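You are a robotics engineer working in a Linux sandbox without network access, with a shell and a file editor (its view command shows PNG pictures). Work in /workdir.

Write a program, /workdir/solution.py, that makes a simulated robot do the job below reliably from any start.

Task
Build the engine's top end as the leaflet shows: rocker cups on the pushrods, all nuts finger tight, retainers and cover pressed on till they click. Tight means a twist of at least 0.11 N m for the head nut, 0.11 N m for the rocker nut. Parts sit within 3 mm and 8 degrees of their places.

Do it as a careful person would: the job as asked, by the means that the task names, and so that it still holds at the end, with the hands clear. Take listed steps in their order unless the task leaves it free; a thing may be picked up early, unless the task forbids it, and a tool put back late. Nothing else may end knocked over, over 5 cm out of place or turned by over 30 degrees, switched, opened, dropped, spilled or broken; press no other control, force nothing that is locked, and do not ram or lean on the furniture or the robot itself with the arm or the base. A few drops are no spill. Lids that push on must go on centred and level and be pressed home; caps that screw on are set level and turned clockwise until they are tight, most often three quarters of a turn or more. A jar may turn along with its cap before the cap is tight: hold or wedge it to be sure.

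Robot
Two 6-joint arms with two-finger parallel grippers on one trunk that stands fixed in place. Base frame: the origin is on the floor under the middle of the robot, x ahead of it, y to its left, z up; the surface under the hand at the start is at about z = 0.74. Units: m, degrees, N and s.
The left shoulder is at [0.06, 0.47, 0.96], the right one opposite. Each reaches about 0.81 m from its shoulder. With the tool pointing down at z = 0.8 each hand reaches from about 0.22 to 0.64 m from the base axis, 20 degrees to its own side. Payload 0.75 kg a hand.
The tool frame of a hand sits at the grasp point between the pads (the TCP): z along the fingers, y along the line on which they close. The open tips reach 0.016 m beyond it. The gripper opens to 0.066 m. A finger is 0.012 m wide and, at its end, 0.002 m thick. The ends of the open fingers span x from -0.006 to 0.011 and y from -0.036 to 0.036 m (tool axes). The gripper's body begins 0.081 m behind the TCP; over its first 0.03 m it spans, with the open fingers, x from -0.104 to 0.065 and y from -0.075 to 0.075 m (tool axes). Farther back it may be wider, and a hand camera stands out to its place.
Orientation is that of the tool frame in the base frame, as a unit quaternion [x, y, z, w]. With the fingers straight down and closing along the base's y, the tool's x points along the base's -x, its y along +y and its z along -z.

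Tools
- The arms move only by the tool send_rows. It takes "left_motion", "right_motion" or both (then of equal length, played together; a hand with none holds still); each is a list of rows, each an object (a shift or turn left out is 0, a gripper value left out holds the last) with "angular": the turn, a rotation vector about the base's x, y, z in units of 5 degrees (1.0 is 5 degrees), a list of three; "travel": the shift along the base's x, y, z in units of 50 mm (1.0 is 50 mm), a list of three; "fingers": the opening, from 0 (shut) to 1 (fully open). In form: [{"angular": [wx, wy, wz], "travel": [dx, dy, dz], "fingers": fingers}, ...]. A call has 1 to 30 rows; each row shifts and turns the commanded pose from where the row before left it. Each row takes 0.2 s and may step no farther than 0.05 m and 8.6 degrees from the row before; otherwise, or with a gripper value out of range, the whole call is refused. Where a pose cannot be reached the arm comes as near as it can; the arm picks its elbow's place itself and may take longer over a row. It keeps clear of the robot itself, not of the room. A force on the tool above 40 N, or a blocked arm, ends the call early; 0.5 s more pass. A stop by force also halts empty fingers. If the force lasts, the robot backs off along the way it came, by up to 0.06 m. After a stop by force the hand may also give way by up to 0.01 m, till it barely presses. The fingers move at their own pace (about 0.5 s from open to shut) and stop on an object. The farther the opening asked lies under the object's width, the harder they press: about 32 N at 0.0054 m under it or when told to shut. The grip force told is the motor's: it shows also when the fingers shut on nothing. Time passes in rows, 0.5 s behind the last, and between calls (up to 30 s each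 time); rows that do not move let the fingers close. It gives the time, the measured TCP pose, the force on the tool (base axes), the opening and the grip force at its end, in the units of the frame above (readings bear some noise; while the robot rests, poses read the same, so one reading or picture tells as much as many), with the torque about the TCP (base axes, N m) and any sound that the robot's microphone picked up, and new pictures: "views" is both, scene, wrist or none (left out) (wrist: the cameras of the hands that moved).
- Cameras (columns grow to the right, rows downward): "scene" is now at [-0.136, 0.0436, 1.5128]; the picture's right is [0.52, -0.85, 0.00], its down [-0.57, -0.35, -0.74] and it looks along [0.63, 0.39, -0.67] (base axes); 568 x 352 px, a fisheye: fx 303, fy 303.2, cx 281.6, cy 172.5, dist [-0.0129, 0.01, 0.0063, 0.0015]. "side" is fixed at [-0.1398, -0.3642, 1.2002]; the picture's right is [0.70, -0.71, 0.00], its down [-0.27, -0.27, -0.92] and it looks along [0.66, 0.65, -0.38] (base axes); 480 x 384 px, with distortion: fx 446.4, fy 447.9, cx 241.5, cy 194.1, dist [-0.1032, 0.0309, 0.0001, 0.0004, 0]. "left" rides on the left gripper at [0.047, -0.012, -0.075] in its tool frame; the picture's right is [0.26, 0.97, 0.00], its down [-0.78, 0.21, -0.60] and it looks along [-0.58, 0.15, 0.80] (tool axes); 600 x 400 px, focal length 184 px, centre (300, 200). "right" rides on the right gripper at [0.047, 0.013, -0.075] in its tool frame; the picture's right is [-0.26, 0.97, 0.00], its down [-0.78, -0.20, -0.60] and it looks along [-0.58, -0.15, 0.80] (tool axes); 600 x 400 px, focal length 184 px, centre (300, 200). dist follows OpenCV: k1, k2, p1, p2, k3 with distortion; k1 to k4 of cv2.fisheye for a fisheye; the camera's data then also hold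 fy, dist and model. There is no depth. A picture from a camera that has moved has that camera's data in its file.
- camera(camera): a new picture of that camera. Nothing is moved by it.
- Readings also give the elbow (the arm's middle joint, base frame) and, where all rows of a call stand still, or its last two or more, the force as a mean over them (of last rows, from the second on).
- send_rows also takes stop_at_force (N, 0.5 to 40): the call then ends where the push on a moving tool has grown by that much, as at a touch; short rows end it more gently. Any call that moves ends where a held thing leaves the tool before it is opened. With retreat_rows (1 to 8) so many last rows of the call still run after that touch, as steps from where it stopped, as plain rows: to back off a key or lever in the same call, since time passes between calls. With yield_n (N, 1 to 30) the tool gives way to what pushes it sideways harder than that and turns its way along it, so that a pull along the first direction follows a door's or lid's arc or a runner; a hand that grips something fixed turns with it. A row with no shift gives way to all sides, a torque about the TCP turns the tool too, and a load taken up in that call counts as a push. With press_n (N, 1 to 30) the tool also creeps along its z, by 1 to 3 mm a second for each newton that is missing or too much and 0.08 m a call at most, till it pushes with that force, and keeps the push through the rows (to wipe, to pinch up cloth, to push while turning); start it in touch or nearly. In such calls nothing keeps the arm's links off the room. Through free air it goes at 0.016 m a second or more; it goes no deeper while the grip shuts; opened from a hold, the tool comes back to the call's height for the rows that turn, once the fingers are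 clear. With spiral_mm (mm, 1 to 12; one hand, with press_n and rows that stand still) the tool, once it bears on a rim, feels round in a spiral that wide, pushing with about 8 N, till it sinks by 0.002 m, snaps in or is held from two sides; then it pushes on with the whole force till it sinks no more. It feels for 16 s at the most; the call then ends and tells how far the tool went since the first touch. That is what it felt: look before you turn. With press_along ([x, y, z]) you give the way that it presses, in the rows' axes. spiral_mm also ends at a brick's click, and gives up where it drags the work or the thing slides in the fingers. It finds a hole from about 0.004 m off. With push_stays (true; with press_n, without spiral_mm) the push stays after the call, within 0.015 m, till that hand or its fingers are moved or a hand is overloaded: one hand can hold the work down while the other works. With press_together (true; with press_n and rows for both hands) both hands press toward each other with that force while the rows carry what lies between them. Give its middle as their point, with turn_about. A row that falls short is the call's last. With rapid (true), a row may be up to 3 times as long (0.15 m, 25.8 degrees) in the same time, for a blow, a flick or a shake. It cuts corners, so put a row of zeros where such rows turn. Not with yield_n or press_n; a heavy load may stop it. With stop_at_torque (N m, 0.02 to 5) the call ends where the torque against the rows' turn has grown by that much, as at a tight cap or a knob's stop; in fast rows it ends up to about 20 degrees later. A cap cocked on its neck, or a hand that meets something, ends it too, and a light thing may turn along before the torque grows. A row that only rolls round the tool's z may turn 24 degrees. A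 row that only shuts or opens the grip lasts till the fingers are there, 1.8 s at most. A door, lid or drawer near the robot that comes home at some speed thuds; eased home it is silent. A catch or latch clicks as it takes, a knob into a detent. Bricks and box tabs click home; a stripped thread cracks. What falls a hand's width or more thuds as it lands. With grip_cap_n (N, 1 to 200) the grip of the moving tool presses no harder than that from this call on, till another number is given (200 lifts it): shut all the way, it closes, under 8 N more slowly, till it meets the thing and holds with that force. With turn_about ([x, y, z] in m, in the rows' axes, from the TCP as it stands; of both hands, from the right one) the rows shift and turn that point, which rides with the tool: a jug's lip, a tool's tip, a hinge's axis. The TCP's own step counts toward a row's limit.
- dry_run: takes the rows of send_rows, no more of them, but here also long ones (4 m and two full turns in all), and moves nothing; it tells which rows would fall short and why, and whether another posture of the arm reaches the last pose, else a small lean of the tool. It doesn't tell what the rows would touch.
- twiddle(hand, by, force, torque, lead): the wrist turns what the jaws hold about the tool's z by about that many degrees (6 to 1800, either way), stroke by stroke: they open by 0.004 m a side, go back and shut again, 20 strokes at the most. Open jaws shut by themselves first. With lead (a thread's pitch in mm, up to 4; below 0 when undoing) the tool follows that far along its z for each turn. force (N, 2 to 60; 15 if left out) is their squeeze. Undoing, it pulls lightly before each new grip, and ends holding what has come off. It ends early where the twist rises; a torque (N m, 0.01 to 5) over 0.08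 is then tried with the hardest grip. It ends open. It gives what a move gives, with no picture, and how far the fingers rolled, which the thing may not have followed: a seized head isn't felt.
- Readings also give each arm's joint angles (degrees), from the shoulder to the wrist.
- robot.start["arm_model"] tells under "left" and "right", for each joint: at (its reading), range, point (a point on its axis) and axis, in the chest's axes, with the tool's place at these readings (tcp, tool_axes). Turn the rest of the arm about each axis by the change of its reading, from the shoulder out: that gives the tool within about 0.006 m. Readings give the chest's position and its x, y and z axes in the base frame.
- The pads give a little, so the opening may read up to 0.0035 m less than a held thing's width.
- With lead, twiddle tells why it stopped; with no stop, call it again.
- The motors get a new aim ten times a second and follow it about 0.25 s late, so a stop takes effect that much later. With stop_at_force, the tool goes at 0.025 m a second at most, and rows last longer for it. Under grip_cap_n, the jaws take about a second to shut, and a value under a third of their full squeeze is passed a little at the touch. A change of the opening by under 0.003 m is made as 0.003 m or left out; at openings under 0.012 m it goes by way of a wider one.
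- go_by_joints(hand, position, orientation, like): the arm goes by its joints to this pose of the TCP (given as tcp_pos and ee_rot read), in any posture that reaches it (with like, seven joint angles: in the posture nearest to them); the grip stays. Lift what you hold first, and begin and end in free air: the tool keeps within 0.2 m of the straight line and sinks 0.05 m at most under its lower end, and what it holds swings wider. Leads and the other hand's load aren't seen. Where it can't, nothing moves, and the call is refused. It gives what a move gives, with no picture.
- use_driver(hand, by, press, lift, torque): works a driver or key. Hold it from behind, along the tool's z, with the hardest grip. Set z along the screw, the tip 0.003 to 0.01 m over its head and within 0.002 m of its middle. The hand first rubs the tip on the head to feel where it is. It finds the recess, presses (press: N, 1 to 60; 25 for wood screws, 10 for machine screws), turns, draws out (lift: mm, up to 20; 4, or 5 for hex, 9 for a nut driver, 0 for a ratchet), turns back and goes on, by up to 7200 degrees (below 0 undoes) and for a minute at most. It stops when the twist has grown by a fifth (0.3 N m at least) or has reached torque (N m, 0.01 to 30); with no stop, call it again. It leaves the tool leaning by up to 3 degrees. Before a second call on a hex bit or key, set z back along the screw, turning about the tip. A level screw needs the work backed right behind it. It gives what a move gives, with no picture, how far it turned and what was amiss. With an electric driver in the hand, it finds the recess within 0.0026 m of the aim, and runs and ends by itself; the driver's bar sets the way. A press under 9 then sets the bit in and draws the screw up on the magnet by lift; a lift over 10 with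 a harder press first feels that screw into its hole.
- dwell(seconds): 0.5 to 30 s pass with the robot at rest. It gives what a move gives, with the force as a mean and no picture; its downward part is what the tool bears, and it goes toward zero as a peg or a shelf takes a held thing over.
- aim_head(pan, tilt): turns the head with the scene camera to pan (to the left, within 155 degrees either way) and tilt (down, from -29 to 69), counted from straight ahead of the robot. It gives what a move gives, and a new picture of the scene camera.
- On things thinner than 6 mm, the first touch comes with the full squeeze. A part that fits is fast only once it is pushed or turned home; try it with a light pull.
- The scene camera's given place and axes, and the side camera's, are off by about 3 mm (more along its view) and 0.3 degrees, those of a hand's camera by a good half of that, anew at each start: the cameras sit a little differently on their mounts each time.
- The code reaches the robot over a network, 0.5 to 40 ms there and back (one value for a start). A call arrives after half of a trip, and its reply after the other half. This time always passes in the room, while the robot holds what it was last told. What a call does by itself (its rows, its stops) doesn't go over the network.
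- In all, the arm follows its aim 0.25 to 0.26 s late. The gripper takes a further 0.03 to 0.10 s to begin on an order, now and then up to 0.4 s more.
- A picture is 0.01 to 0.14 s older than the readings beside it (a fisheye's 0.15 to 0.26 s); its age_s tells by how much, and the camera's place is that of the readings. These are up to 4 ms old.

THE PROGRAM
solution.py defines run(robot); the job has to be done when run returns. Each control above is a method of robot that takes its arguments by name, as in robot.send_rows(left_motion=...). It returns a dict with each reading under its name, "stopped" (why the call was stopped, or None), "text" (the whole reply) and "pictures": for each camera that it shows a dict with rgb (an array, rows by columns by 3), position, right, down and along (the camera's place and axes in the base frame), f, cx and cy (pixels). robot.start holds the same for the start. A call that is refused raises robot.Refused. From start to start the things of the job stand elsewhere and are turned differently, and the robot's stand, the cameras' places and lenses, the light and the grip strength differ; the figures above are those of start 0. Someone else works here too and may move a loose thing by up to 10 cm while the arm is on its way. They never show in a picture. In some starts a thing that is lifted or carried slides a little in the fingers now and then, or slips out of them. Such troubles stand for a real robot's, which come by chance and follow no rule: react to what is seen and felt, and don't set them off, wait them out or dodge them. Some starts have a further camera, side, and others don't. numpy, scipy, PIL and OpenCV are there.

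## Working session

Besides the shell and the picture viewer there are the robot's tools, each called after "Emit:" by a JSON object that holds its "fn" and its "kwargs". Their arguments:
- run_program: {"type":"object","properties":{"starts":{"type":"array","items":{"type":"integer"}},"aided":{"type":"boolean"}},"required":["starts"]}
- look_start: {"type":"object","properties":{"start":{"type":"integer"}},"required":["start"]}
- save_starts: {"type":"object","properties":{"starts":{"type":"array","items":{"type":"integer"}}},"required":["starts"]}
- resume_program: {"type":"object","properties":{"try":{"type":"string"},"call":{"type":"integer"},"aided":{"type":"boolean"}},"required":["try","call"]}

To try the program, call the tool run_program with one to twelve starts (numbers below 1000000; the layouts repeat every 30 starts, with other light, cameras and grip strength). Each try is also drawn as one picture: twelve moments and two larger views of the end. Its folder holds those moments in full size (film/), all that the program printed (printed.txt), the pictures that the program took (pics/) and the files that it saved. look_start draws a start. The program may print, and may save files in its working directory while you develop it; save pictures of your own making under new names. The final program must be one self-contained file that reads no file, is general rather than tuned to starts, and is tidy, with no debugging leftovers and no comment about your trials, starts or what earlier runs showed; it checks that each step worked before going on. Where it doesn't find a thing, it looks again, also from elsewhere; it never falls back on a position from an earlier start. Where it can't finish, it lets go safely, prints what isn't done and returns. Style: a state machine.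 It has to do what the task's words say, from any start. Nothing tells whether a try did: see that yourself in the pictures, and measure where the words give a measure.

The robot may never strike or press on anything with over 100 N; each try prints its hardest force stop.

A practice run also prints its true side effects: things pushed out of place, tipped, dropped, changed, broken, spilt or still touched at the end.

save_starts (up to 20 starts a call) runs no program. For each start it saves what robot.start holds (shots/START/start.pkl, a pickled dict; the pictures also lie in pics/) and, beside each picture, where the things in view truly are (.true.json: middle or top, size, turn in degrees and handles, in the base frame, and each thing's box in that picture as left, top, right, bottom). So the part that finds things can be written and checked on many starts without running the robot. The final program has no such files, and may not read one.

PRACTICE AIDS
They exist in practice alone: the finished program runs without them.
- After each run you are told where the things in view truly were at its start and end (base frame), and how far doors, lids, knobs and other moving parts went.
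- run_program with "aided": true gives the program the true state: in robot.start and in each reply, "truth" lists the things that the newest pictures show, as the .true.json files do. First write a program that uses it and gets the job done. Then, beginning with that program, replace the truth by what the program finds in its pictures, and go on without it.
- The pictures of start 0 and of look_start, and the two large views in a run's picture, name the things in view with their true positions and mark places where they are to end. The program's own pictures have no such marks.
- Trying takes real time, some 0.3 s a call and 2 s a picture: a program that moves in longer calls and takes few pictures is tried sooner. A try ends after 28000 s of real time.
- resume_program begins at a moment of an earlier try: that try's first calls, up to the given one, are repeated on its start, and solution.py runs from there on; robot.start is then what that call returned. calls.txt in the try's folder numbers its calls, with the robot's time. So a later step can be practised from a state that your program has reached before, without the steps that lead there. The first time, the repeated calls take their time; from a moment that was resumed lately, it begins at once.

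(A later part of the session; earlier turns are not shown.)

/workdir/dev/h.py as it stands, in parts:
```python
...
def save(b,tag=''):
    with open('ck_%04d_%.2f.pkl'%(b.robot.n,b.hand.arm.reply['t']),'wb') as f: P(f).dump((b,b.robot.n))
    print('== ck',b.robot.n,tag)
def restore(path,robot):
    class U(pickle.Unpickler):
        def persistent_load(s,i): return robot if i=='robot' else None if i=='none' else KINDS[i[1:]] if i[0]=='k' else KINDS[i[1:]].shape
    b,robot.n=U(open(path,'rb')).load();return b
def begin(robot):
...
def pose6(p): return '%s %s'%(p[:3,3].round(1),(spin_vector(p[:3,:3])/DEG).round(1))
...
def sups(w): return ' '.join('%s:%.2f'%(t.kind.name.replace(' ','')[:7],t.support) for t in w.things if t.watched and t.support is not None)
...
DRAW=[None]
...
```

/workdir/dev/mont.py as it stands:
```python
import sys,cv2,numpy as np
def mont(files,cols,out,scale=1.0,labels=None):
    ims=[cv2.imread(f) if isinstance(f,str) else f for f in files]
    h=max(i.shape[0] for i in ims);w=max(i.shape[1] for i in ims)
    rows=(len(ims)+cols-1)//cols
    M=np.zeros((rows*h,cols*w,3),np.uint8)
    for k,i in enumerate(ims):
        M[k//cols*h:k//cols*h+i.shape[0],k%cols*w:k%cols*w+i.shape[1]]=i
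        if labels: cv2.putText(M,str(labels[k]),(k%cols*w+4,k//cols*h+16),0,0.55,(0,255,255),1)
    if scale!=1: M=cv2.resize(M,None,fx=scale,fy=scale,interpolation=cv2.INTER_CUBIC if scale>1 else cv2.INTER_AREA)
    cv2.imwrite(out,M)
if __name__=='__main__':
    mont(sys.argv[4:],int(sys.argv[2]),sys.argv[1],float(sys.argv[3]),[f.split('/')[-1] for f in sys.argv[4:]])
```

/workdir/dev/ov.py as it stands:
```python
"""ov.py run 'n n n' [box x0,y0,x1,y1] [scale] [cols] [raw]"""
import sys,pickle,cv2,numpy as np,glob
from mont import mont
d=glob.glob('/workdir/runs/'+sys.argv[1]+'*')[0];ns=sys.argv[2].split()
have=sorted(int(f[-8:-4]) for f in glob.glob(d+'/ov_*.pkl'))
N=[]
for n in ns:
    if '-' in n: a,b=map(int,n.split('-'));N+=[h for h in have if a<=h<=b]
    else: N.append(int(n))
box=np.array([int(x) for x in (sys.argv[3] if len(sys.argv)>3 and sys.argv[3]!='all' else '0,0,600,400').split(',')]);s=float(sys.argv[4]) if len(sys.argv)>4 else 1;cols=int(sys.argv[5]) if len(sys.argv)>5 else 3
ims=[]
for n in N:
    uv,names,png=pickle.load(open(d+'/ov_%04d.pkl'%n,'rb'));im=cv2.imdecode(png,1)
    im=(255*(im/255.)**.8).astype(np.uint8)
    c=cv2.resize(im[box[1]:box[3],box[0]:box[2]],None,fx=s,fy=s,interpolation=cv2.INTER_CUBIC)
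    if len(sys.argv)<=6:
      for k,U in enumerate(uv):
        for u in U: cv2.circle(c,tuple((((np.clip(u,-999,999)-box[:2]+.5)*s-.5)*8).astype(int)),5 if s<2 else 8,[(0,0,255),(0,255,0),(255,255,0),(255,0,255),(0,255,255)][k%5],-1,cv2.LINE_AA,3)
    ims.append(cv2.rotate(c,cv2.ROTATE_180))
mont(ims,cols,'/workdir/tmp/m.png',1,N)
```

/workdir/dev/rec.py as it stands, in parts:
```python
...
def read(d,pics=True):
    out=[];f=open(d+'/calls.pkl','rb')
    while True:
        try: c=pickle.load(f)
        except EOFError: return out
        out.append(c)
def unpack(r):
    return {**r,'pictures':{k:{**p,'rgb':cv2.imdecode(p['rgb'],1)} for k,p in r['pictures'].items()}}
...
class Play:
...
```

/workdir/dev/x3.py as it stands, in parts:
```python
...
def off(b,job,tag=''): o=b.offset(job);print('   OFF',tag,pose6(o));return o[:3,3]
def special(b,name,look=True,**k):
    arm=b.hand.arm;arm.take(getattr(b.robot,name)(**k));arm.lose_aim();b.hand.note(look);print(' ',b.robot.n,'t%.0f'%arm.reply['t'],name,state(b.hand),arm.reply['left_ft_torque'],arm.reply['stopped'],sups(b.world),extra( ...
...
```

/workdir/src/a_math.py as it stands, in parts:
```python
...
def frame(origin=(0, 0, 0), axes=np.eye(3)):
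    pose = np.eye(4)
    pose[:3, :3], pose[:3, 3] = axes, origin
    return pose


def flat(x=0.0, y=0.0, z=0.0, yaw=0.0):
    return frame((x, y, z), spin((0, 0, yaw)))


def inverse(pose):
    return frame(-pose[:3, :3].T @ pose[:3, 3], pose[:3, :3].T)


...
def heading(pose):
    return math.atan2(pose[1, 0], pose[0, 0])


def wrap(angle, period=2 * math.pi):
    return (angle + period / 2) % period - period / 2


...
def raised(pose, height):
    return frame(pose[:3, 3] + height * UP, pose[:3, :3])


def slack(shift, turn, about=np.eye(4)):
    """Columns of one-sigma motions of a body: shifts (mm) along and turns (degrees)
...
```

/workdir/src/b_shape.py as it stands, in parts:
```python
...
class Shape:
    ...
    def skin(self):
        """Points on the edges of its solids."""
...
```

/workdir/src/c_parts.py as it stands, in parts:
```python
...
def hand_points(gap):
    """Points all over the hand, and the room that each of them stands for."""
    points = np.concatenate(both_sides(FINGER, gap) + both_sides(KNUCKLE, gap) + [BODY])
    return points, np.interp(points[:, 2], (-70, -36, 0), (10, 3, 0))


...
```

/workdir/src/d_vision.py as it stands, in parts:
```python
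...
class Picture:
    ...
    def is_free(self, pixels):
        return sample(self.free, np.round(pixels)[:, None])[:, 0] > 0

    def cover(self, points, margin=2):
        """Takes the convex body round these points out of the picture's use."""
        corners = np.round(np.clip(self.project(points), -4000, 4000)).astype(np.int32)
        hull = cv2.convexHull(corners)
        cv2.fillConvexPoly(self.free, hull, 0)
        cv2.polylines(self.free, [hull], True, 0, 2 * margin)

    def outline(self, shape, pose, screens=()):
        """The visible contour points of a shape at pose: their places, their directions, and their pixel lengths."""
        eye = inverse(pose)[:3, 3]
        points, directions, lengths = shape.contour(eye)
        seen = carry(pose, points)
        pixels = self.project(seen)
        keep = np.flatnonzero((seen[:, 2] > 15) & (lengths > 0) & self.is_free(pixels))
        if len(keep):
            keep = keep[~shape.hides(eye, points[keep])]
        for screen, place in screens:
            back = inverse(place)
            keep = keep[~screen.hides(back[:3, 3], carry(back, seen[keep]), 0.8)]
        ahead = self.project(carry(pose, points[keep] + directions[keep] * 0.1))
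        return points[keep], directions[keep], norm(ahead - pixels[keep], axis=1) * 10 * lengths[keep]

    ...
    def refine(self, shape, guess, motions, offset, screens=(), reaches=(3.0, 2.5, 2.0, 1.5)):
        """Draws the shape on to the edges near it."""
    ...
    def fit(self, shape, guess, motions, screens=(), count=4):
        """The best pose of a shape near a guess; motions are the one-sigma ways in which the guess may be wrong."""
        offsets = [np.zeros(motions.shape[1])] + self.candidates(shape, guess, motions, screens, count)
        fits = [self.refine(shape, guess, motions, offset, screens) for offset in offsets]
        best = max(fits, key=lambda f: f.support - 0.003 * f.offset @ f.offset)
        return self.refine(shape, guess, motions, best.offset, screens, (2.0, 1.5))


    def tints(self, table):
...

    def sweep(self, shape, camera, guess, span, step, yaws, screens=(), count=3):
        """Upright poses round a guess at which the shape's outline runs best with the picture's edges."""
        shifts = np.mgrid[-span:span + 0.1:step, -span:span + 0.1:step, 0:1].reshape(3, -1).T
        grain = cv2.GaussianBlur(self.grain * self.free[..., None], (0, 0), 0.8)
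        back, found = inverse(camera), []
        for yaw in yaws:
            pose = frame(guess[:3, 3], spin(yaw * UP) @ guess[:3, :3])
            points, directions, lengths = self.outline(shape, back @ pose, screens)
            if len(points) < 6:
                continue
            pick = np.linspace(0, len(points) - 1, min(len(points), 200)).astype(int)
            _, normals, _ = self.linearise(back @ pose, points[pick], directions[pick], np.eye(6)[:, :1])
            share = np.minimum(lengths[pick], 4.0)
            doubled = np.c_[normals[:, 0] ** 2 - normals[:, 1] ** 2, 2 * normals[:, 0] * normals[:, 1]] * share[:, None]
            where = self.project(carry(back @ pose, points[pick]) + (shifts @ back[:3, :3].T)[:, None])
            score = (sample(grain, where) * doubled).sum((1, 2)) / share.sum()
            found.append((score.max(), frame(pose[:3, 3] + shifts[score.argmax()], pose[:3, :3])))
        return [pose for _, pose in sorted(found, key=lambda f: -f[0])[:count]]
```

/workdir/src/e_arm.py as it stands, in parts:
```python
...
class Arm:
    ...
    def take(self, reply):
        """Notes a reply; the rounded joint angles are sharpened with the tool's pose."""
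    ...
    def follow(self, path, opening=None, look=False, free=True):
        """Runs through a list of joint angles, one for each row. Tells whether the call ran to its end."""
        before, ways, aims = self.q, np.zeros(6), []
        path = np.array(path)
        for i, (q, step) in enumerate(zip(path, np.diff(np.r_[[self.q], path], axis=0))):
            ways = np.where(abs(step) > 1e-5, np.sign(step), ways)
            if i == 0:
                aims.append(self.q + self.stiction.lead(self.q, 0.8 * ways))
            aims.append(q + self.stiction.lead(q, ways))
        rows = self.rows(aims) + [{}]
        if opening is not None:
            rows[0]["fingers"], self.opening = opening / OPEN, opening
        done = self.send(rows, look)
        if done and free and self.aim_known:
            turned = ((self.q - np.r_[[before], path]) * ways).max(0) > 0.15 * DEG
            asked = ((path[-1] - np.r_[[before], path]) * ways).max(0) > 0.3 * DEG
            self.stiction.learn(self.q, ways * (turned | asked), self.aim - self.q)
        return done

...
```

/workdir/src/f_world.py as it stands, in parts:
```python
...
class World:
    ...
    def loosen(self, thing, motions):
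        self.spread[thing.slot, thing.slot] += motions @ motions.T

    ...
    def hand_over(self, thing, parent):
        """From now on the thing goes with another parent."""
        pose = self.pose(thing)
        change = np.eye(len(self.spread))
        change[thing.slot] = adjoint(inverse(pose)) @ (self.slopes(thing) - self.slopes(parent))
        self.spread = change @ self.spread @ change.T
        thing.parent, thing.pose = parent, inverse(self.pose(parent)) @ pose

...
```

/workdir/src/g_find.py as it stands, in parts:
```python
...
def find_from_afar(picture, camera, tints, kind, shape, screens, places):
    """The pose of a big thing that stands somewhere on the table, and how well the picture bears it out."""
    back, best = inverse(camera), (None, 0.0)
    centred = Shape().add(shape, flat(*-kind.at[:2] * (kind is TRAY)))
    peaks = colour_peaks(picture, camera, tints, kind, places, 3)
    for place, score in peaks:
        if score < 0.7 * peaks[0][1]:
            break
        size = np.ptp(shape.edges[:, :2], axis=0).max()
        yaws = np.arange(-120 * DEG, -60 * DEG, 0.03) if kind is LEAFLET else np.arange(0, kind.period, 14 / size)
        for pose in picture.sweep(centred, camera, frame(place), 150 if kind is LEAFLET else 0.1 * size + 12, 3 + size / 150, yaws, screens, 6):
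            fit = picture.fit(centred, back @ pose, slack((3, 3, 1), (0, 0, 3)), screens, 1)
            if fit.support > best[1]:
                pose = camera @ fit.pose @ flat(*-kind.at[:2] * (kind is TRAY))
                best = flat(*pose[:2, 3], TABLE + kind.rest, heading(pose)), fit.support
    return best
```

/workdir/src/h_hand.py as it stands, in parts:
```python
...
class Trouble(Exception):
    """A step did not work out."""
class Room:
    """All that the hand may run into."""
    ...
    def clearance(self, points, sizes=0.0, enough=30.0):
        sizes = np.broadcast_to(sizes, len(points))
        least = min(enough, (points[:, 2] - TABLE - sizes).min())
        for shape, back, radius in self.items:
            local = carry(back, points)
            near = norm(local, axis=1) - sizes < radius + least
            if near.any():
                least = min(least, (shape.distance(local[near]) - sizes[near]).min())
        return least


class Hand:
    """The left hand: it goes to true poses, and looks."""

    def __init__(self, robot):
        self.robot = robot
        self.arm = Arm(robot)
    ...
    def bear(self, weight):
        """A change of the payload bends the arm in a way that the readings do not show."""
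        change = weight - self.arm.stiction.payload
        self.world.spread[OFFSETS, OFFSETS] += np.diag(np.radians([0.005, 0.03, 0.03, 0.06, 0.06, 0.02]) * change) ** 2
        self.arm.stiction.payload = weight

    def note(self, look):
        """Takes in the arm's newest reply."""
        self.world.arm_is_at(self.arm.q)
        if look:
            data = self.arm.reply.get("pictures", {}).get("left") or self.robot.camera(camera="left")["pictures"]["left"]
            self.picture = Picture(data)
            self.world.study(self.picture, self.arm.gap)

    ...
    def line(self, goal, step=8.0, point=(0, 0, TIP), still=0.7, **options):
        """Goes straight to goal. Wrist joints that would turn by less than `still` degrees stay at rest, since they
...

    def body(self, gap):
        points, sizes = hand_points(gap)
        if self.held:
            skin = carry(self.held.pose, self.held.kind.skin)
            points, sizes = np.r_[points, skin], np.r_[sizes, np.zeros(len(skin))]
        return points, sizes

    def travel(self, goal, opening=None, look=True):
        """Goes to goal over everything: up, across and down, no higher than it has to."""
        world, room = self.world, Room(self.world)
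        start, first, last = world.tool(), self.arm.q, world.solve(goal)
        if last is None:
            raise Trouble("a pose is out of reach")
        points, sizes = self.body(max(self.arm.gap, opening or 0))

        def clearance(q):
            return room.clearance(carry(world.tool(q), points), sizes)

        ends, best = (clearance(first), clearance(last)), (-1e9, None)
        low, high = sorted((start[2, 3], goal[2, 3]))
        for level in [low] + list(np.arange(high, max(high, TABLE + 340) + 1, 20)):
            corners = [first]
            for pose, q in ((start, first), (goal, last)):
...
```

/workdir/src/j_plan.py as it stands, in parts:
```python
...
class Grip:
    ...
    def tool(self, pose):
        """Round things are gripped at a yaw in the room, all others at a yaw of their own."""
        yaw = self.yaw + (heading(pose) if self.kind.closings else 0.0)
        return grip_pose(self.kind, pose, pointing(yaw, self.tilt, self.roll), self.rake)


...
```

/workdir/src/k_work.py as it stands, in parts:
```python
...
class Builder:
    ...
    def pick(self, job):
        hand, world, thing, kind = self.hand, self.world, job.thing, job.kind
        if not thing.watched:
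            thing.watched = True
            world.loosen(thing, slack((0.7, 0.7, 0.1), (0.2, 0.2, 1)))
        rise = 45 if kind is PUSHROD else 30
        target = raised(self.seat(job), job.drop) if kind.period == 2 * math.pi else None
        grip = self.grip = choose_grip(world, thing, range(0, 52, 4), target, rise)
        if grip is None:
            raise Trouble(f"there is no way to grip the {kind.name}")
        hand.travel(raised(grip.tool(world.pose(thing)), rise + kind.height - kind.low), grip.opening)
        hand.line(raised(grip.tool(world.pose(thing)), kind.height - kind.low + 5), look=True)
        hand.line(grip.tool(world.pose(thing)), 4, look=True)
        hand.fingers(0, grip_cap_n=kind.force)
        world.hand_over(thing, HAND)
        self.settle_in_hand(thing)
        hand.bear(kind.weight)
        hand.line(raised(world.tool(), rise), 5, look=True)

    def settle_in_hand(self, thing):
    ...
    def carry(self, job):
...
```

View /workdir/start0/pics/000_scene.png

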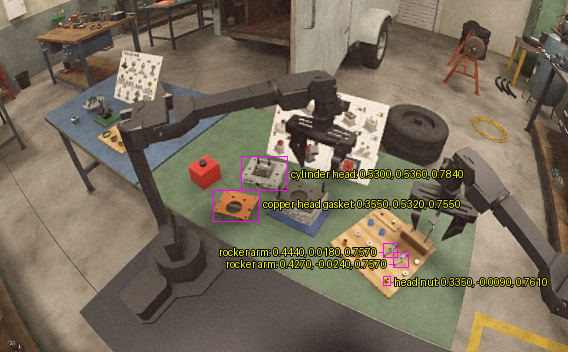

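```bash
cd /workdir; python3 - <<'E'
import re
p='src/h_hand.py';s=open(p).read()
s=s.replace('''    def body(self, gap):
        points, sizes = hand_points(gap)
''','''    def body(self, gaps):
        points, sizes = (np.concatenate(part) for part in zip(*[hand_points(gap) for gap in gaps]))
''')
s=s.replace('''        points, sizes = self.body(max(self.arm.gap, opening or 0))
''','''        points, sizes = self.body([self.arm.gap] if opening is None else np.linspace(self.arm.gap, opening, 3))
''')
open(p,'w').write(s)
p='src/e_arm.py';s=open(p).read()
s=s.replace('''rows[0]["fingers"], self.opening''','''rows[len(rows) // 3]["fingers"], self.opening''')
open(p,'w').write(s)
E
cat > dev/x5.py <<'E'
from x3 import *
def run(robot):
    b=begin(robot);DRAW[0]=b.robot;hand=b.hand;w=b.world;arm=hand.arm
    j=b.jobs[3];w.put(j.thing,j.base,j.seat,slack((.3,.3,.1),(.05,.05,.3)));hand.bear(0)
    hand.line(raised(w.tool(),35),look=True)
    for job in b.jobs[4:5]:
        b.pick(job);print('grip',b.grip.yaw/DEG,b.grip.tilt/DEG,arm.q/DEG);save(b,'picked');b.carry(job);save(b,'carried')
        for h in (4.5,3,1,-1,-3,-5): hand.line(b.aim(job,job.entry+h),3,look=True,free=h>2);off(b,job,h)
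        save(b,'on');print(arm.q/DEG)
        for i in range(4):
            special(b,'twiddle',hand='left',by=360,lead=1.25,torque=0.15);print(arm.q/DEG)
            if i==0: w.hand_over(job.thing,job.base)
            w.loosen(job.thing,slack((.3,.3,1.5),(1,1,15)));hand.note(True);off(b,job,sups(w))
E
cat runs/011_start0/calls.txt | tail -5
```

```text
69 189.8 s send_rows
70 207.9 s send_rows
71 209.5 s send_rows
72 211.3 s send_rows
73 212.3 s go_by_joints
```

Emit:
{"fn": "resume_program", "kwargs": {"try": "011_start0", "call": 73}}

```text
start 0: the program ran to its end; ended at 254 s after 26 calls; force stops 0; side effects: none; picture: runs/015_start0/film.png
truly, at the start (base frame, m): locating dowel middle [0.566, 0.089, 0.76], turned -111.0 degrees; locating dowel middle [0.548, 0.042, 0.76], turned -111.0 degrees; copper head gasket middle [0.355, 0.532, 0.755], turned -76.0 degrees; cylinder head middle [0.53, 0.536, 0.784], turned -76.0 degrees; valve spring middle [0.51, 0.11, 0.761], turned -111.0 degrees; engine pushrod middle [0.522, -0.023, 0.805], turned -111.0 degrees; rocker arm middle [0.444, 0.018, 0.757], turned -111.0 degrees; valve spring middle [0.492, 0.064, 0.761], turned -111.0 degrees; engine pushrod middle [0.503, -0.075, 0.805], turned -111.0 degrees; rocker arm middle [0.427, -0.024, 0.757], turned -111.0 degrees; head nut middle [0.398, 0.153, 0.761], turned -111.0 degrees; head nut middle [0.377, 0.099, 0.761], turned -111.0 degrees; head nut middle [0.356, 0.045, 0.761], turned -111.0 degrees; head nut middle [0.335, -0.009, 0.761], turned -111.0 degrees; spring retainer middle [0.454, 0.132, 0.754], turned -111.0 degrees; rocker nut middle [0.439, -0.074, 0.757], turned -111.0 degrees
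truly, at the end (base frame, m): copper head gasket middle [0.455, 0.339, 0.823], turned -90.0 degrees; cylinder head middle [0.45, 0.34, 0.868], turned -90.0 degrees; valve spring middle [0.509, 0.111, 0.761], turned -111.0 degrees; engine pushrod middle [0.522, -0.023, 0.805], turned -111.0 degrees; rocker arm middle [0.443, 0.018, 0.757], turned -111.0 degrees; valve spring middle [0.491, 0.064, 0.761], turned -111.0 degrees; engine pushrod middle [0.503, -0.074, 0.805], turned -111.0 degrees; rocker arm middle [0.427, -0.024, 0.757], turned -111.0 degrees; head nut middle [0.383, 0.127, 0.761], turned -117.0 degrees; head nut middle [0.376, 0.099, 0.761], turned -111.0 degrees; head nut middle [0.356, 0.045, 0.761], turned -111.0 degrees; head nut middle [0.335, -0.009, 0.761], turned -111.0 degrees; spring retainer middle [0.453, 0.132, 0.754], turned -111.0 degrees; rocker nut middle [0.439, -0.073, 0.757], turned -111.0 degrees; spring retainer middle [0.435, 0.085, 0.754], turned -111.0 degrees; rocker nut middle [0.383, -0.052, 0.757], turned -111.0 degrees
over:0.88 head:0.75 headnut:0.27 held [ 0.8 -0.  22.6] [  90.  -155.8   -0.1] 
   OFF 1 [-0.6 -0.1  8.5] [ 0.2  0.6 19.7]
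  85 t241 line err [-0.7  0.3 -0.4] [0.2 0.4 0.3] F[-3.  0. -1.] gap 0.0/25N block:0.77 tray:0.63 cover:0.89 head:0.74 headnut:0.28 held [ 0.8 -0.  22.6] [  89.9 -155.8   -0.1] 
   OFF -1 [-0.4 -0.8  5.7] [-0.3  0.3 20.3]
  86 t242 line err [-1.9  0.6 -1.2] [0.2 0.2 0.3] F[-0.  0.  2.] gap 0.0/25N block:0.78 tray:0.63 cover:0.90 head:0.73 headnut:0.25 held [ 0.8 -0.  22.5] [  89.9 -155.8   -0.1] 
   OFF -3 [-0.6 -2.   2.9] [-0.2  0.2 20.3]
  87 t244 line err [-1.9  0.5 -0.8] [0.2 0.4 0.3] F[-3.  1. -1.] gap 0.0/24N block:0.77 tray:0.64 cover:0.88 head:0.72 headnut:0.30 held [ 0.8 -0.  22.5] [  89.9 -155.8   -0.1] 
   OFF -5 [-0.5 -2.   1.3] [-0.3  0.3 20.3]
== ck 87 on
[ 12.75   9.95 113.77  -1.36  56.36   2.97]
  89 t246 twiddle F[-3.  1.  0.] gap 0.0/25N [-0.03, 0.09, 0.01] the jaws are shut, and hold nothing block:0.77 tray:0.66 cover:0.92 head:0.73 headnut:0.23 left_mean force: [-2.57, 0.49, 0.2] | fingers rolled: 0.0 | strokes: 0 | stopped: the jaws are shut, and hold nothing
[ 12.74  10.03 113.67  -1.37  56.38   2.97]
   OFF block:0.77 tray:0.64 cover:0.91 head:0.72 headnut:0.31 [-0.5 -1.4  1.4] [-0.3  0.3 20.4]
  92 t248 twiddle F[-2.  0. -1.] gap 0.0/25N [0.04, 0.06, 0.03] the jaws are shut, and hold nothing block:0.77 tray:0.62 cover:0.90 head:0.72 headnut:0.31 left_mean force: [-2.33, 0.51, 0.16] | fingers rolled: 0.0 | strokes: 0 | stopped: the jaws are shut, and hold nothing
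[ 12.71  10.06 113.54  -1.33  56.38   2.99]
   OFF block:0.78 tray:0.61 cover:0.91 head:0.74 headnut:0.37 [-0.5 -1.4  1.4] [-0.3  0.3 20.4]
  95 t251 twiddle F[-2. -0.  1.] gap 0.0/25N [-0.02, 0.02, -0.02] the jaws are shut, and hold nothing block:0.77 tray:0.64 cover:0.91 head:0.72 headnut:0.24 left_mean force: [-2.07, 0.47, 0.33] | fingers rolled: 0.0 | strokes: 0 | stopped: the jaws are shut, and hold nothing
[ 12.69  10.08 113.5   -1.32  56.3    2.98]
   OFF block:0.77 tray:0.64 cover:0.91 head:0.74 headnut:0.33 [-0.5 -1.4  1.4] [-0.3  0.3 20.4]
  98 t253 twiddle F[-2.  1.  1.] gap 0.0/25N [0.0, 0.0, 0.02] the jaws are shut, and hold nothing block:0.78 tray:0.61 cover:0.91 head:0.76 headnut:0.42 left_mean force: [-1.57, 0.43, 0.47] | fingers rolled: 0.0 | strokes: 0 | stopped: the jaws are shut, and hold nothing
[ 12.69  10.07 113.45  -1.31  56.34   2.98]
   OFF block:0.78 tray:0.63 cover:0.91 head:0.75 headnut:0.35 [-0.5 -1.4  1.4] [-0.3  0.3 20.4]
```

```bash
cd /workdir; head -30 runs/015_start0/printed.txt | cut -c1-260; python3 dev/ov.py 015 "74-82" all 1 3
```

```text
resumed /workdir/runs/011_start0/ck_0073_212.30.pkl
  74 t214 line err [-1.2  1.9  1.6] [ 0.5  0.2 -0.3] F[ 0.  0. -2.] gap 65.9/0N tray:0.55 head:0.70  
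  75 t220 travel err [-0.7 -2.3 -0.8] [-0.2  0.1  0.1] F[1. 0. 1.] gap 24.5/0N block:0.61 tray:0.75 headnut:0.03  
  76 t222 line err [-0.   0.4  0.7] [-0.1 -0.3  0. ] F[ 0. -1.  1.] gap 24.5/0N block:0.72 tray:0.76 headnut:0.13  
  77 t224 line err [0.8 0.4 0. ] [ 0.1 -0.3  0.2] F[-2.  3.  2.] gap 24.5/0N block:0.70 tray:0.70 headnut:0.07  
  78 t225 fingers  F[-3.  3.  2.] gap 0.0/24N   left_mean force: [-2.45, 2.52, 0.74]
  79 t227 line err [ 1.2 -0.3 -0. ] [-0.1 -0.3 -0.2] F[ 0. -1. -2.] gap 0.0/25N block:0.69 tray:0.60 headnut:0.00 held [ 0.8 -0.  22.7] [  90.  -155.8   -0.1] 
grip 59.99999999999999 0.0 [43.64 34.49 90.82 -1.76 54.12 -7.38]
== ck 79 picked
  80 t233 travel err [-0.4  2.3 -1. ] [0.3 0.1 0.1] F[-0. -0.  2.] gap 0.0/25N block:0.74 tray:0.61 cover:0.77 head:0.77 headnut:0.00 held [ 0.8 -0.  22.6] [  90.  -155.8   -0.1] 
  81 t235 line err [-0.4  1.5 -0.1] [ 0.5 -0.1 -0.2] F[1. 0. 1.] gap 0.0/25N block:0.75 tray:0.61 cover:0.85 head:0.74 headnut:0.25 held [ 0.8 -0.  22.6] [  90.  -155.8   -0.1] 
== ck 81 carried
  82 t237 line err [-0.1  1.5  0.3] [ 0.5  0.  -0.2] F[-2.  0.  0.] gap 0.0/25N block:0.75 tray:0.60 cover:0.86 head:0.74 headnut:0.23 held [ 0.8 -0.  22.6] [  90.  -155.8   -0.1] 
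   OFF 4.5 [-1.5 -0.1 11.9] [ 0.1  0.5 19.8]
  83 t238 line err [ 0.5  1.2 -0. ] [ 0.5  0.2 -0.3] F[-3.  1. -1.] gap 0.0/25N block:0.74 tray:0.61 cover:0.88 head:0.73 headnut:0.19 held [ 0.8 -0.  22.6] [  90.  -155.8   -0.1] 
   OFF 3 [-1.3  0.5 10.1] [-0.1  0.6 19.7]
  84 t240 line err [-0.2  0.5  0.4] [ 0.6 -0.1 -0.3] F[ 4. -0. -0.] gap 0.0/25N block:0.78 tray:0.61 cover:0.88 head:0.75 headnut:0.27 held [ 0.8 -0.  22.6] [  90.  -155.8   -0.1] 
   OFF 1 [-0.6 -0.1  8.5] [ 0.2  0.6 19.7]
  85 t241 line err [-0.7  0.3 -0.4] [0.2 0.4 0.3] F[-3.  0. -1.] gap 0.0/25N block:0.77 tray:0.63 cover:0.89 head:0.74 headnut:0.28 held [ 0.8 -0.  22.6] [  89.9 -155.8   -0.1] 
   OFF -1 [-0.4 -0.8  5.7] [-0.3  0.3 20.3]
  86 t242 line err [-1.9  0.6 -1.2] [0.2 0.2 0.3] F[-0.  0.  2.] gap 0.0/25N block:0.78 tray:0.63 cover:0.90 head:0.73 headnut:0.25 held [ 0.8 -0.  22.5] [  89.9 -155.8   -0.1] 
   OFF -3 [-0.6 -2.   2.9] [-0.2  0.2 20.3]
  87 t244 line err [-1.9  0.5 -0.8] [0.2 0.4 0.3] F[-3.  1. -1.] gap 0.0/24N block:0.77 tray:0.64 cover:0.88 head:0.72 headnut:0.30 held [ 0.8 -0.  22.5] [  89.9 -155.8   -0.1] 
   OFF -5 [-0.5 -2.   1.3] [-0.3  0.3 20.3]
== ck 87 on
[ 12.75   9.95 113.77  -1.36  56.36   2.97]
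  89 t246 twiddle F[-3.  1.  0.] gap 0.0/25N [-0.03, 0.09, 0.01] the jaws are shut, and hold nothing block:0.77 tray:0.66 cover:0.92 head:0.73 headnut:0.23 left_mean force: [-2.57, 0.49, 0.2] | fingers rolled: 0.0 | strokes: 0 | stopped: the jaws are shut, and
[ 12.74  10.03 113.67  -1.37  56.38   2.97]
   OFF block:0.77 tray:0.64 cover:0.91 head:0.72 headnut:0.31 [-0.5 -1.4  1.4] [-0.3  0.3 20.4]
  92 t248 twiddle F[-2.  0. -1.] gap 0.0/25N [0.04, 0.06, 0.03] the jaws are shut, and hold nothing block:0.77 tray:0.62 cover:0.90 head:0.72 headnut:0.31 left_mean force: [-2.33, 0.51, 0.16] | fingers rolled: 0.0 | strokes: 0 | stopped: the jaws are shut, and
```

View /workdir/tmp/m.png

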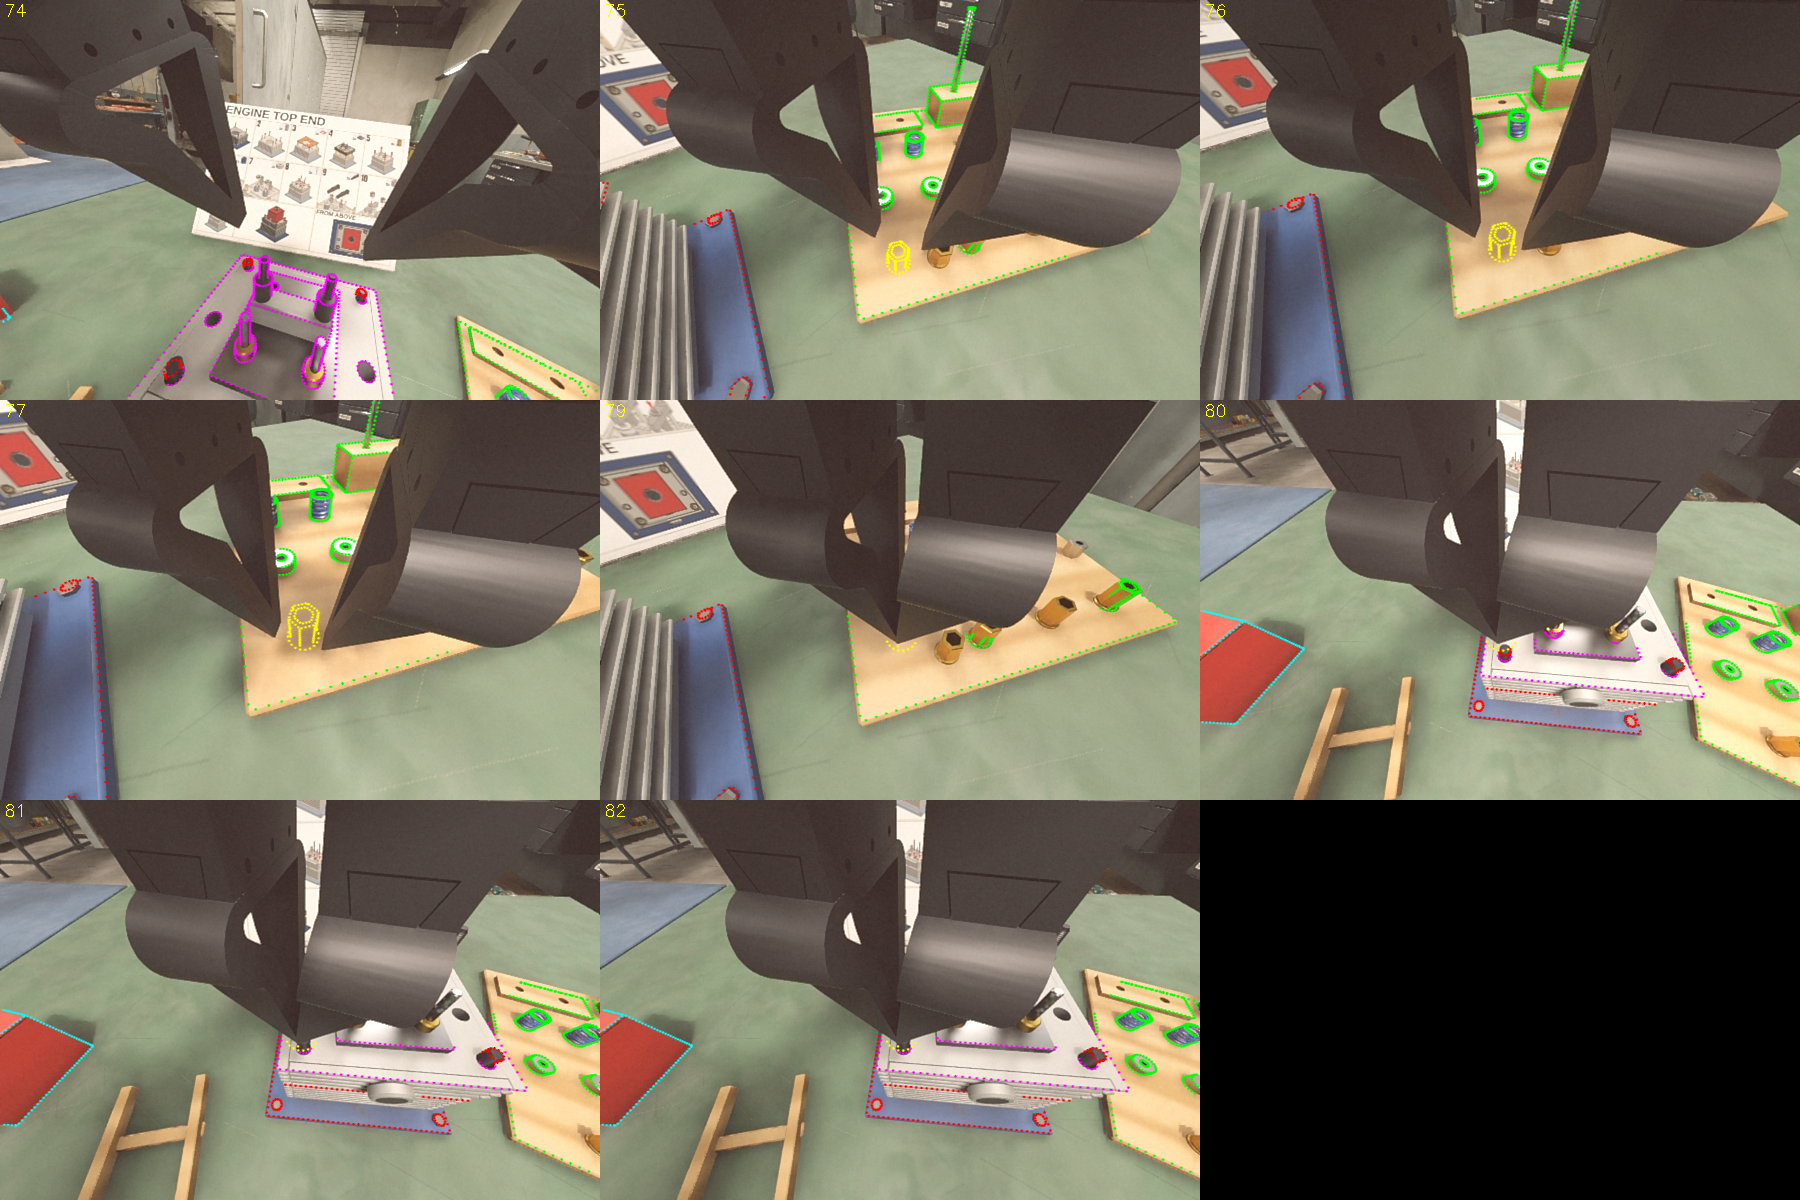

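```bash
cd /workdir; python3 - <<'E'
p='src/d_vision.py';s=open(p).read()
s=s.replace('''    def outline(self, shape, pose, screens=()):
''','''    def outline(self, shape, pose, screens=(), anywhere=False):
''')
s=s.replace("(lengths > 0) & self.is_free(pixels))","(lengths > 0) & (self.is_free(pixels) | anywhere))")
s=s.replace("points, directions, lengths = self.outline(shape, back @ pose, screens)\n            if len(points) < 6:\n                continue","points, directions, lengths = self.outline(shape, back @ pose, anywhere=True)\n            if len(points) < 6:\n                continue")
s=s.replace("def sweep(self, shape, camera, guess, span, step, yaws, screens=(), count=3):","def sweep(self, shape, camera, guess, span, step, yaws):")
s=s.replace('''"""Upright poses round a guess at which the shape's outline runs best with the picture's edges."""''','''"""For each yaw, the pose near a guess at which the shape's outline runs best with the picture's edges; the best first."""''')
s=s.replace("        return [pose for _, pose in sorted(found, key=lambda f: -f[0])[:count]]","        return sorted(found, key=lambda f: -f[0])")
s=s.replace('''        return self.refine(shape, guess, motions, best.offset, screens, (2.0, 1.5))

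''','''        return self.refine(shape, guess, motions, best.offset, screens, (2.0, 1.5))
''')
open(p,'w').write(s)
p='src/g_find.py';s=open(p).read()
s=s.replace("for pose in picture.sweep(centred, camera, frame(place), 150 if kind is LEAFLET else 0.1 * size + 12, 3 + size / 150, yaws, screens, 6):","for _, pose in picture.sweep(centred, camera, frame(place), 150 if kind is LEAFLET else 0.1 * size + 12, 3 + size / 150, yaws)[:6]:")
s+='''

def find_nearby(world, picture, thing, around, span):
    """The pose of a thing that stands upright somewhere round a place, and how well the hand's picture bears it out."""
    kind, camera, room = thing.kind, world.camera(), Room(world, [thing])
    back, screens = inverse(camera), []
    for other in world.things:
        if other is not thing and other.kind is not LEAFLET:
            screens.append((other.shape, back @ world.pose(other)))
            if not other.kind.tints:
                picture.cover(carry(screens[-1][1], other.kind.skin), 1)
    size = np.ptp(kind.skin[:, :2], axis=0).max()
    yaws = np.arange(0, kind.period, min(7 / size, 0.35)) if kind.period else [0.0]
    if kind.tints:
        yaws = [yaw for yaw in yaws if abs(wrap(yaw, kind.period)) < 50 * DEG]
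    tile, found = 20 + size / 8, []
    for dx, dy in np.mgrid[-span:span + tile:2 * tile, -span:span + tile:2 * tile].reshape(2, -1).T:
        for level in (TABLE + kind.rest, TABLE + TRAY.rest)[:1 if kind.tints else 2]:
            guess = flat(around[0, 3] + dx, around[1, 3] + dy, level, heading(around))
            if math.hypot(dx, dy) < span + tile and (guess[:3, 3] - camera[:3, 3]) @ camera[:3, 2] > 40:
                found += picture.sweep(kind.shape, camera, guess, tile, 1.3 + size / 80, yaws)[:2]
    best = (None, 0.0)
    for _, pose in sorted(found, key=lambda f: -f[0])[:25]:
        fit = picture.fit(kind.shape, back @ pose, slack((1.5, 1.5, 0.3), (0, 0, 4)), screens, 1)
        whole = np.minimum(picture.outline(kind.shape, fit.pose, anywhere=True)[2], 4).sum()
        pose, score = camera @ fit.pose, fit.support * min(1.0, fit.length / (0.6 * whole + 1))
        if score > best[1] and (kind.tints or room.stands_free(kind, pose)):
            best = pose, score
    return best
'''
open(p,'w').write(s)
p='src/h_hand.py';s=open(p).read()
s=s.replace('''        return least


class Hand''','''        return least

    def stands_free(self, kind, pose):
        """Whether a thing at pose rests on something and runs into nothing."""
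        return self.clearance(carry(pose, kind.skin)) > -2.5 and self.clearance(pose[None, :3, 3]) < 2.5


class Hand''')
open(p,'w').write(s)
E
cat dev/draw.py dev/mont.py; cat > dev/t10.py <<'E'
from h import *
class R: pass
calls=read('/workdir/runs/015_start0')
r=Play('/workdir/runs/015_start0')
b=restore('/workdir/runs/011_start0/ck_0073_212.30.pkl',r);w=b.world;hand=b.hand
j=b.jobs[3];w.put(j.thing,j.base,j.seat,slack((.3,.3,.1),(.05,.05,.3)))
nut=b.jobs[4].thing
for name,kw,rep in calls[2:8]:
    rep=unpack(rep);hand.arm.take(rep)
    if 'left' not in rep['pictures']: continue
    hand.note(True);t=time.time()
    p,s=find_nearby(w,hand.picture,nut,w.pose(nut),105);print(name,None if p is None else pose6(p),s,time.time()-t,sups(w))
E
cd dev; python3 t10.py
```

```text
def draw(pic,items,s=3,box=None,gamma=1,flip=True,pad=12):
    im=pic.rgb[:,:,::-1].copy();im[pic.free==0]=im[pic.free==0]*.8+[30,0,0]
    im=(255*(im/255.)**gamma).astype(np.uint8)
    out=[]
    for it in items:
        pts,dr,l=pic.outline(it[0],it[1],it[2] if len(it)>2 else ())
        out.append(pic.project(carry(it[1],pts)))
    if box is None:
        a=np.vstack(out);box=(*np.maximum(a.min(0)-pad,0).astype(int),*np.minimum(a.max(0)+pad,im.shape[1::-1]).astype(int))
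    if s>20: s=s/max(box[2]-box[0],box[3]-box[1])
    c=cv2.resize(im[box[1]:box[3],box[0]:box[2]],None,fx=s,fy=s,interpolation=cv2.INTER_CUBIC)
    for k,uv in enumerate(out):
        for u in uv: cv2.circle(c,tuple((((u-box[:2]+.5)*s-.5)*8).astype(int)),6,[(0,0,255),(0,255,0),(255,255,0),(255,0,255)][k%4],-1,cv2.LINE_AA,3)
    return cv2.rotate(c,cv2.ROTATE_180) if flip else c
import sys,cv2,numpy as np
def mont(files,cols,out,scale=1.0,labels=None):
    ims=[cv2.imread(f) if isinstance(f,str) else f for f in files]
    h=max(i.shape[0] for i in ims);w=max(i.shape[1] for i in ims)
    rows=(len(ims)+cols-1)//cols
    M=np.zeros((rows*h,cols*w,3),np.uint8)
    for k,i in enumerate(ims):
        M[k//cols*h:k//cols*h+i.shape[0],k%cols*w:k%cols*w+i.shape[1]]=i
        if labels: cv2.putText(M,str(labels[k]),(k%cols*w+4,k//cols*h+16),0,0.55,(0,255,255),1)
    if scale!=1: M=cv2.resize(M,None,fx=scale,fy=scale,interpolation=cv2.INTER_CUBIC if scale>1 else cv2.INTER_AREA)
    cv2.imwrite(out,M)
if __name__=='__main__':
    mont(sys.argv[4:],int(sys.argv[2]),sys.argv[1],float(sys.argv[3]),[f.split('/')[-1] for f in sys.argv[4:]])
send_rows [521.4 110.  750. ] [  0.    0.  -91.5] 0.18406801340700607 0.9445621967315674 tray:0.55 head:0.70
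send_rows [376.7 122.2 750. ] [  -0.    -0.  -112.5] 0.6099304961500452 1.0792713165283203 block:0.61 tray:0.63
send_rows [341.6  90.8 750. ] [  -0.    -0.  -111.2] 0.2455574144601168 1.034947395324707 block:0.72 tray:0.62
send_rows [465.7  55.6 750. ] [  -0.    -0.  -111.7] 0.2023516143221162 1.0411431789398193 block:0.70 tray:0.55
send_rows [376.7 122.5 750.1] [   0.    -0.  -116.2] 0.6603097730272772 1.0570769309997559 block:0.69 tray:0.46
```

```bash
cd /workdir; python3 - <<'E'
p='src/k_work.py';s=open(p).read()
s=s.replace('''        hand.travel(raised(grip.tool(world.pose(thing)), rise + kind.height - kind.low), grip.opening)
''','''        hand.travel(raised(grip.tool(world.pose(thing)), rise + kind.height - kind.low), grip.opening)
        if (thing.support or 0) < 0.35:
            pose, score = find_nearby(world, hand.picture, thing, world.pose(thing), 105)
            print("search", score)
            if score < 0.45:
                raise Trouble("lost")
            world.put(thing, thing.parent, inverse(world.pose(thing.parent)) @ pose, slack((2, 2, 0.2), (0.2, 0.2, 6)))
            return self.pick(job)
''')
open(p,'w').write(s)
E
```

```text
(no output)
```

Emit:
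{"fn": "resume_program", "kwargs": {"try": "011_start0", "call": 73}}

```text
start 0: the program ran to its end; ended at 356 s after 27 calls; force stops 0; side effects: none; picture: runs/016_start0/film.png
truly, at the start (base frame, m): locating dowel middle [0.566, 0.089, 0.76], turned -111.0 degrees; locating dowel middle [0.548, 0.042, 0.76], turned -111.0 degrees; copper head gasket middle [0.355, 0.532, 0.755], turned -76.0 degrees; cylinder head middle [0.53, 0.536, 0.784], turned -76.0 degrees; valve spring middle [0.51, 0.11, 0.761], turned -111.0 degrees; engine pushrod middle [0.522, -0.023, 0.805], turned -111.0 degrees; rocker arm middle [0.444, 0.018, 0.757], turned -111.0 degrees; valve spring middle [0.492, 0.064, 0.761], turned -111.0 degrees; engine pushrod middle [0.503, -0.075, 0.805], turned -111.0 degrees; rocker arm middle [0.427, -0.024, 0.757], turned -111.0 degrees; head nut middle [0.398, 0.153, 0.761], turned -111.0 degrees; head nut middle [0.377, 0.099, 0.761], turned -111.0 degrees; head nut middle [0.356, 0.045, 0.761], turned -111.0 degrees; head nut middle [0.335, -0.009, 0.761], turned -111.0 degrees; spring retainer middle [0.454, 0.132, 0.754], turned -111.0 degrees; rocker nut middle [0.439, -0.074, 0.757], turned -111.0 degrees
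truly, at the end (base frame, m): copper head gasket middle [0.455, 0.339, 0.823], turned -90.0 degrees; cylinder head middle [0.45, 0.34, 0.868], turned -90.0 degrees; valve spring middle [0.509, 0.111, 0.761], turned -111.0 degrees; engine pushrod middle [0.522, -0.023, 0.805], turned -111.0 degrees; rocker arm middle [0.443, 0.018, 0.757], turned -111.0 degrees; valve spring middle [0.491, 0.064, 0.761], turned -111.0 degrees; engine pushrod middle [0.503, -0.074, 0.805], turned -111.0 degrees; rocker arm middle [0.427, -0.024, 0.757], turned -111.0 degrees; head nut middle [0.412, 0.394, 0.867], turned -63.0 degrees; head nut middle [0.376, 0.099, 0.761], turned -111.0 degrees; head nut middle [0.356, 0.045, 0.761], turned -111.0 degrees; head nut middle [0.335, -0.009, 0.761], turned -111.0 degrees; spring retainer middle [0.453, 0.132, 0.754], turned -111.0 degrees; rocker nut middle [0.439, -0.073, 0.757], turned -111.0 degrees; spring retainer middle [0.435, 0.085, 0.754], turned -111.0 degrees; rocker nut middle [0.383, -0.052, 0.757], turned -111.0 degrees

  84 t241 line err [ 0.3 -0.3  1.2] [ 0.3  0.3 -0.5] F[-2.  1.  1.] gap 12.2/32N block:0.78 tray:0.63 cover:0.89 head:0.73 headnut:0.67 held [ 3.3 -0.  24.1] [-89.6 155.1  -0.7] 
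   OFF 3 [ 0.2  0.3 11.4] [-0.2  0.3 19.5]
  85 t242 line err [-0.3  0.1 -0.9] [ 0.2  0.1 -0.5] F[ 2. -1.  1.] gap 12.2/32N block:0.81 tray:0.61 cover:0.90 head:0.70 headnut:0.61 held [ 3.3 -0.  24.1] [-89.6 155.1  -0.8] 
   OFF 1 [-0.1 -0.3  7.3] [ 0.   0.1 19.5]
  86 t244 line err [-0.  -0.1  0.3] [ 0.1 -0.2 -0.5] F[-2.  0.  0.] gap 12.2/32N block:0.82 tray:0.60 cover:0.89 head:0.75 headnut:0.68 held [ 3.2 -0.  24.2] [-89.6 155.   -0.8] 
   OFF -1 [0.1 0.  6.4] [ 0.2  0.  19.5]
  87 t245 line err [ 0.1 -0.1  2.1] [ 0.1 -0.2 -0.5] F[-4.  2.  6.] gap 12.2/33N block:0.83 tray:0.62 cover:0.91 head:0.73 headnut:0.66 held [ 3.2 -0.  24.2] [-89.6 155.   -0.8] 
   OFF -3 [0.1 0.1 6.2] [ 0.2  0.  19.5]
  88 t246 line err [ 0.1 -0.   4. ] [ 0.1  0.1 -0.5] F[-9.  1. 10.] gap 12.2/32N block:0.82 tray:0.60 cover:0.91 head:0.72 headnut:0.73 held [ 3.2 -0.  24.2] [-89.7 155.   -0.8] 
   OFF -5 [-0.   0.1  6.1] [-0.1  0.1 19.5]
== ck 88 on
[ 12.67  10.55 111.55  -1.23  58.8    2.08]
  90 t274 twiddle F[ 1. -0.  0.] gap 21.2/0N [0.03, 0.02, -0.02] None block:0.80 cover:0.87 head:0.79 headnut:0.18 left_mean force: [1.42, -0.62, 0.24] | fingers rolled: 360.0 | strokes: 4
[ 12.76  10.6  112.71  -1.32  58.02   3.69]
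   OFF block:0.81 cover:0.87 head:0.79 headnut:0.38 [-0.7 -4.8  0.6] [-0.4  0.3 20.9]
  93 t301 twiddle F[-2.  1.  1.] gap 21.6/0N [0.0, -0.12, 0.0] None block:0.79 tray:0.61 cover:0.87 head:0.81 headnut:0.42 left_mean force: [-0.85, 0.17, -0.92] | fingers rolled: 360.0 | strokes: 4
[ 12.69  10.65 112.72  -1.23  57.5    5.37]
   OFF block:0.79 tray:0.61 cover:0.87 head:0.81 headnut:0.45 [-0.7 -4.9  0.6] [-0.3  0.3 20.9]
  96 t329 twiddle F[ 0. -1. -1.] gap 21.2/0N [-0.01, 0.09, -0.02] None block:0.78 tray:0.65 cover:0.87 head:0.82 headnut:0.63 left_mean force: [0.99, -0.34, -1.16] | fingers rolled: 360.0 | strokes: 4
[ 12.55  10.59 113.1   -0.89  57.3    6.7 ]
   OFF block:0.77 tray:0.66 cover:0.86 head:0.82 headnut:0.64 [-0.2 -4.1  5.3] [-5.2  3.2 27.1]
  99 t356 twiddle F[ 2.  0. -0.] gap 21.2/0N [0.02, 0.08, 0.02] None block:0.75 tray:0.67 cover:0.83 head:0.81 headnut:0.65 left_mean force: [2.1, -0.79, -1.42] | fingers rolled: 360.0 | strokes: 4
[ 12.46  10.63 113.48  -0.7   56.69   8.1 ]
   OFF block:0.76 tray:0.71 cover:0.83 head:0.82 headnut:0.68 [-0.2 -4.4  4. ] [-6.1  3.3 29. ]
```

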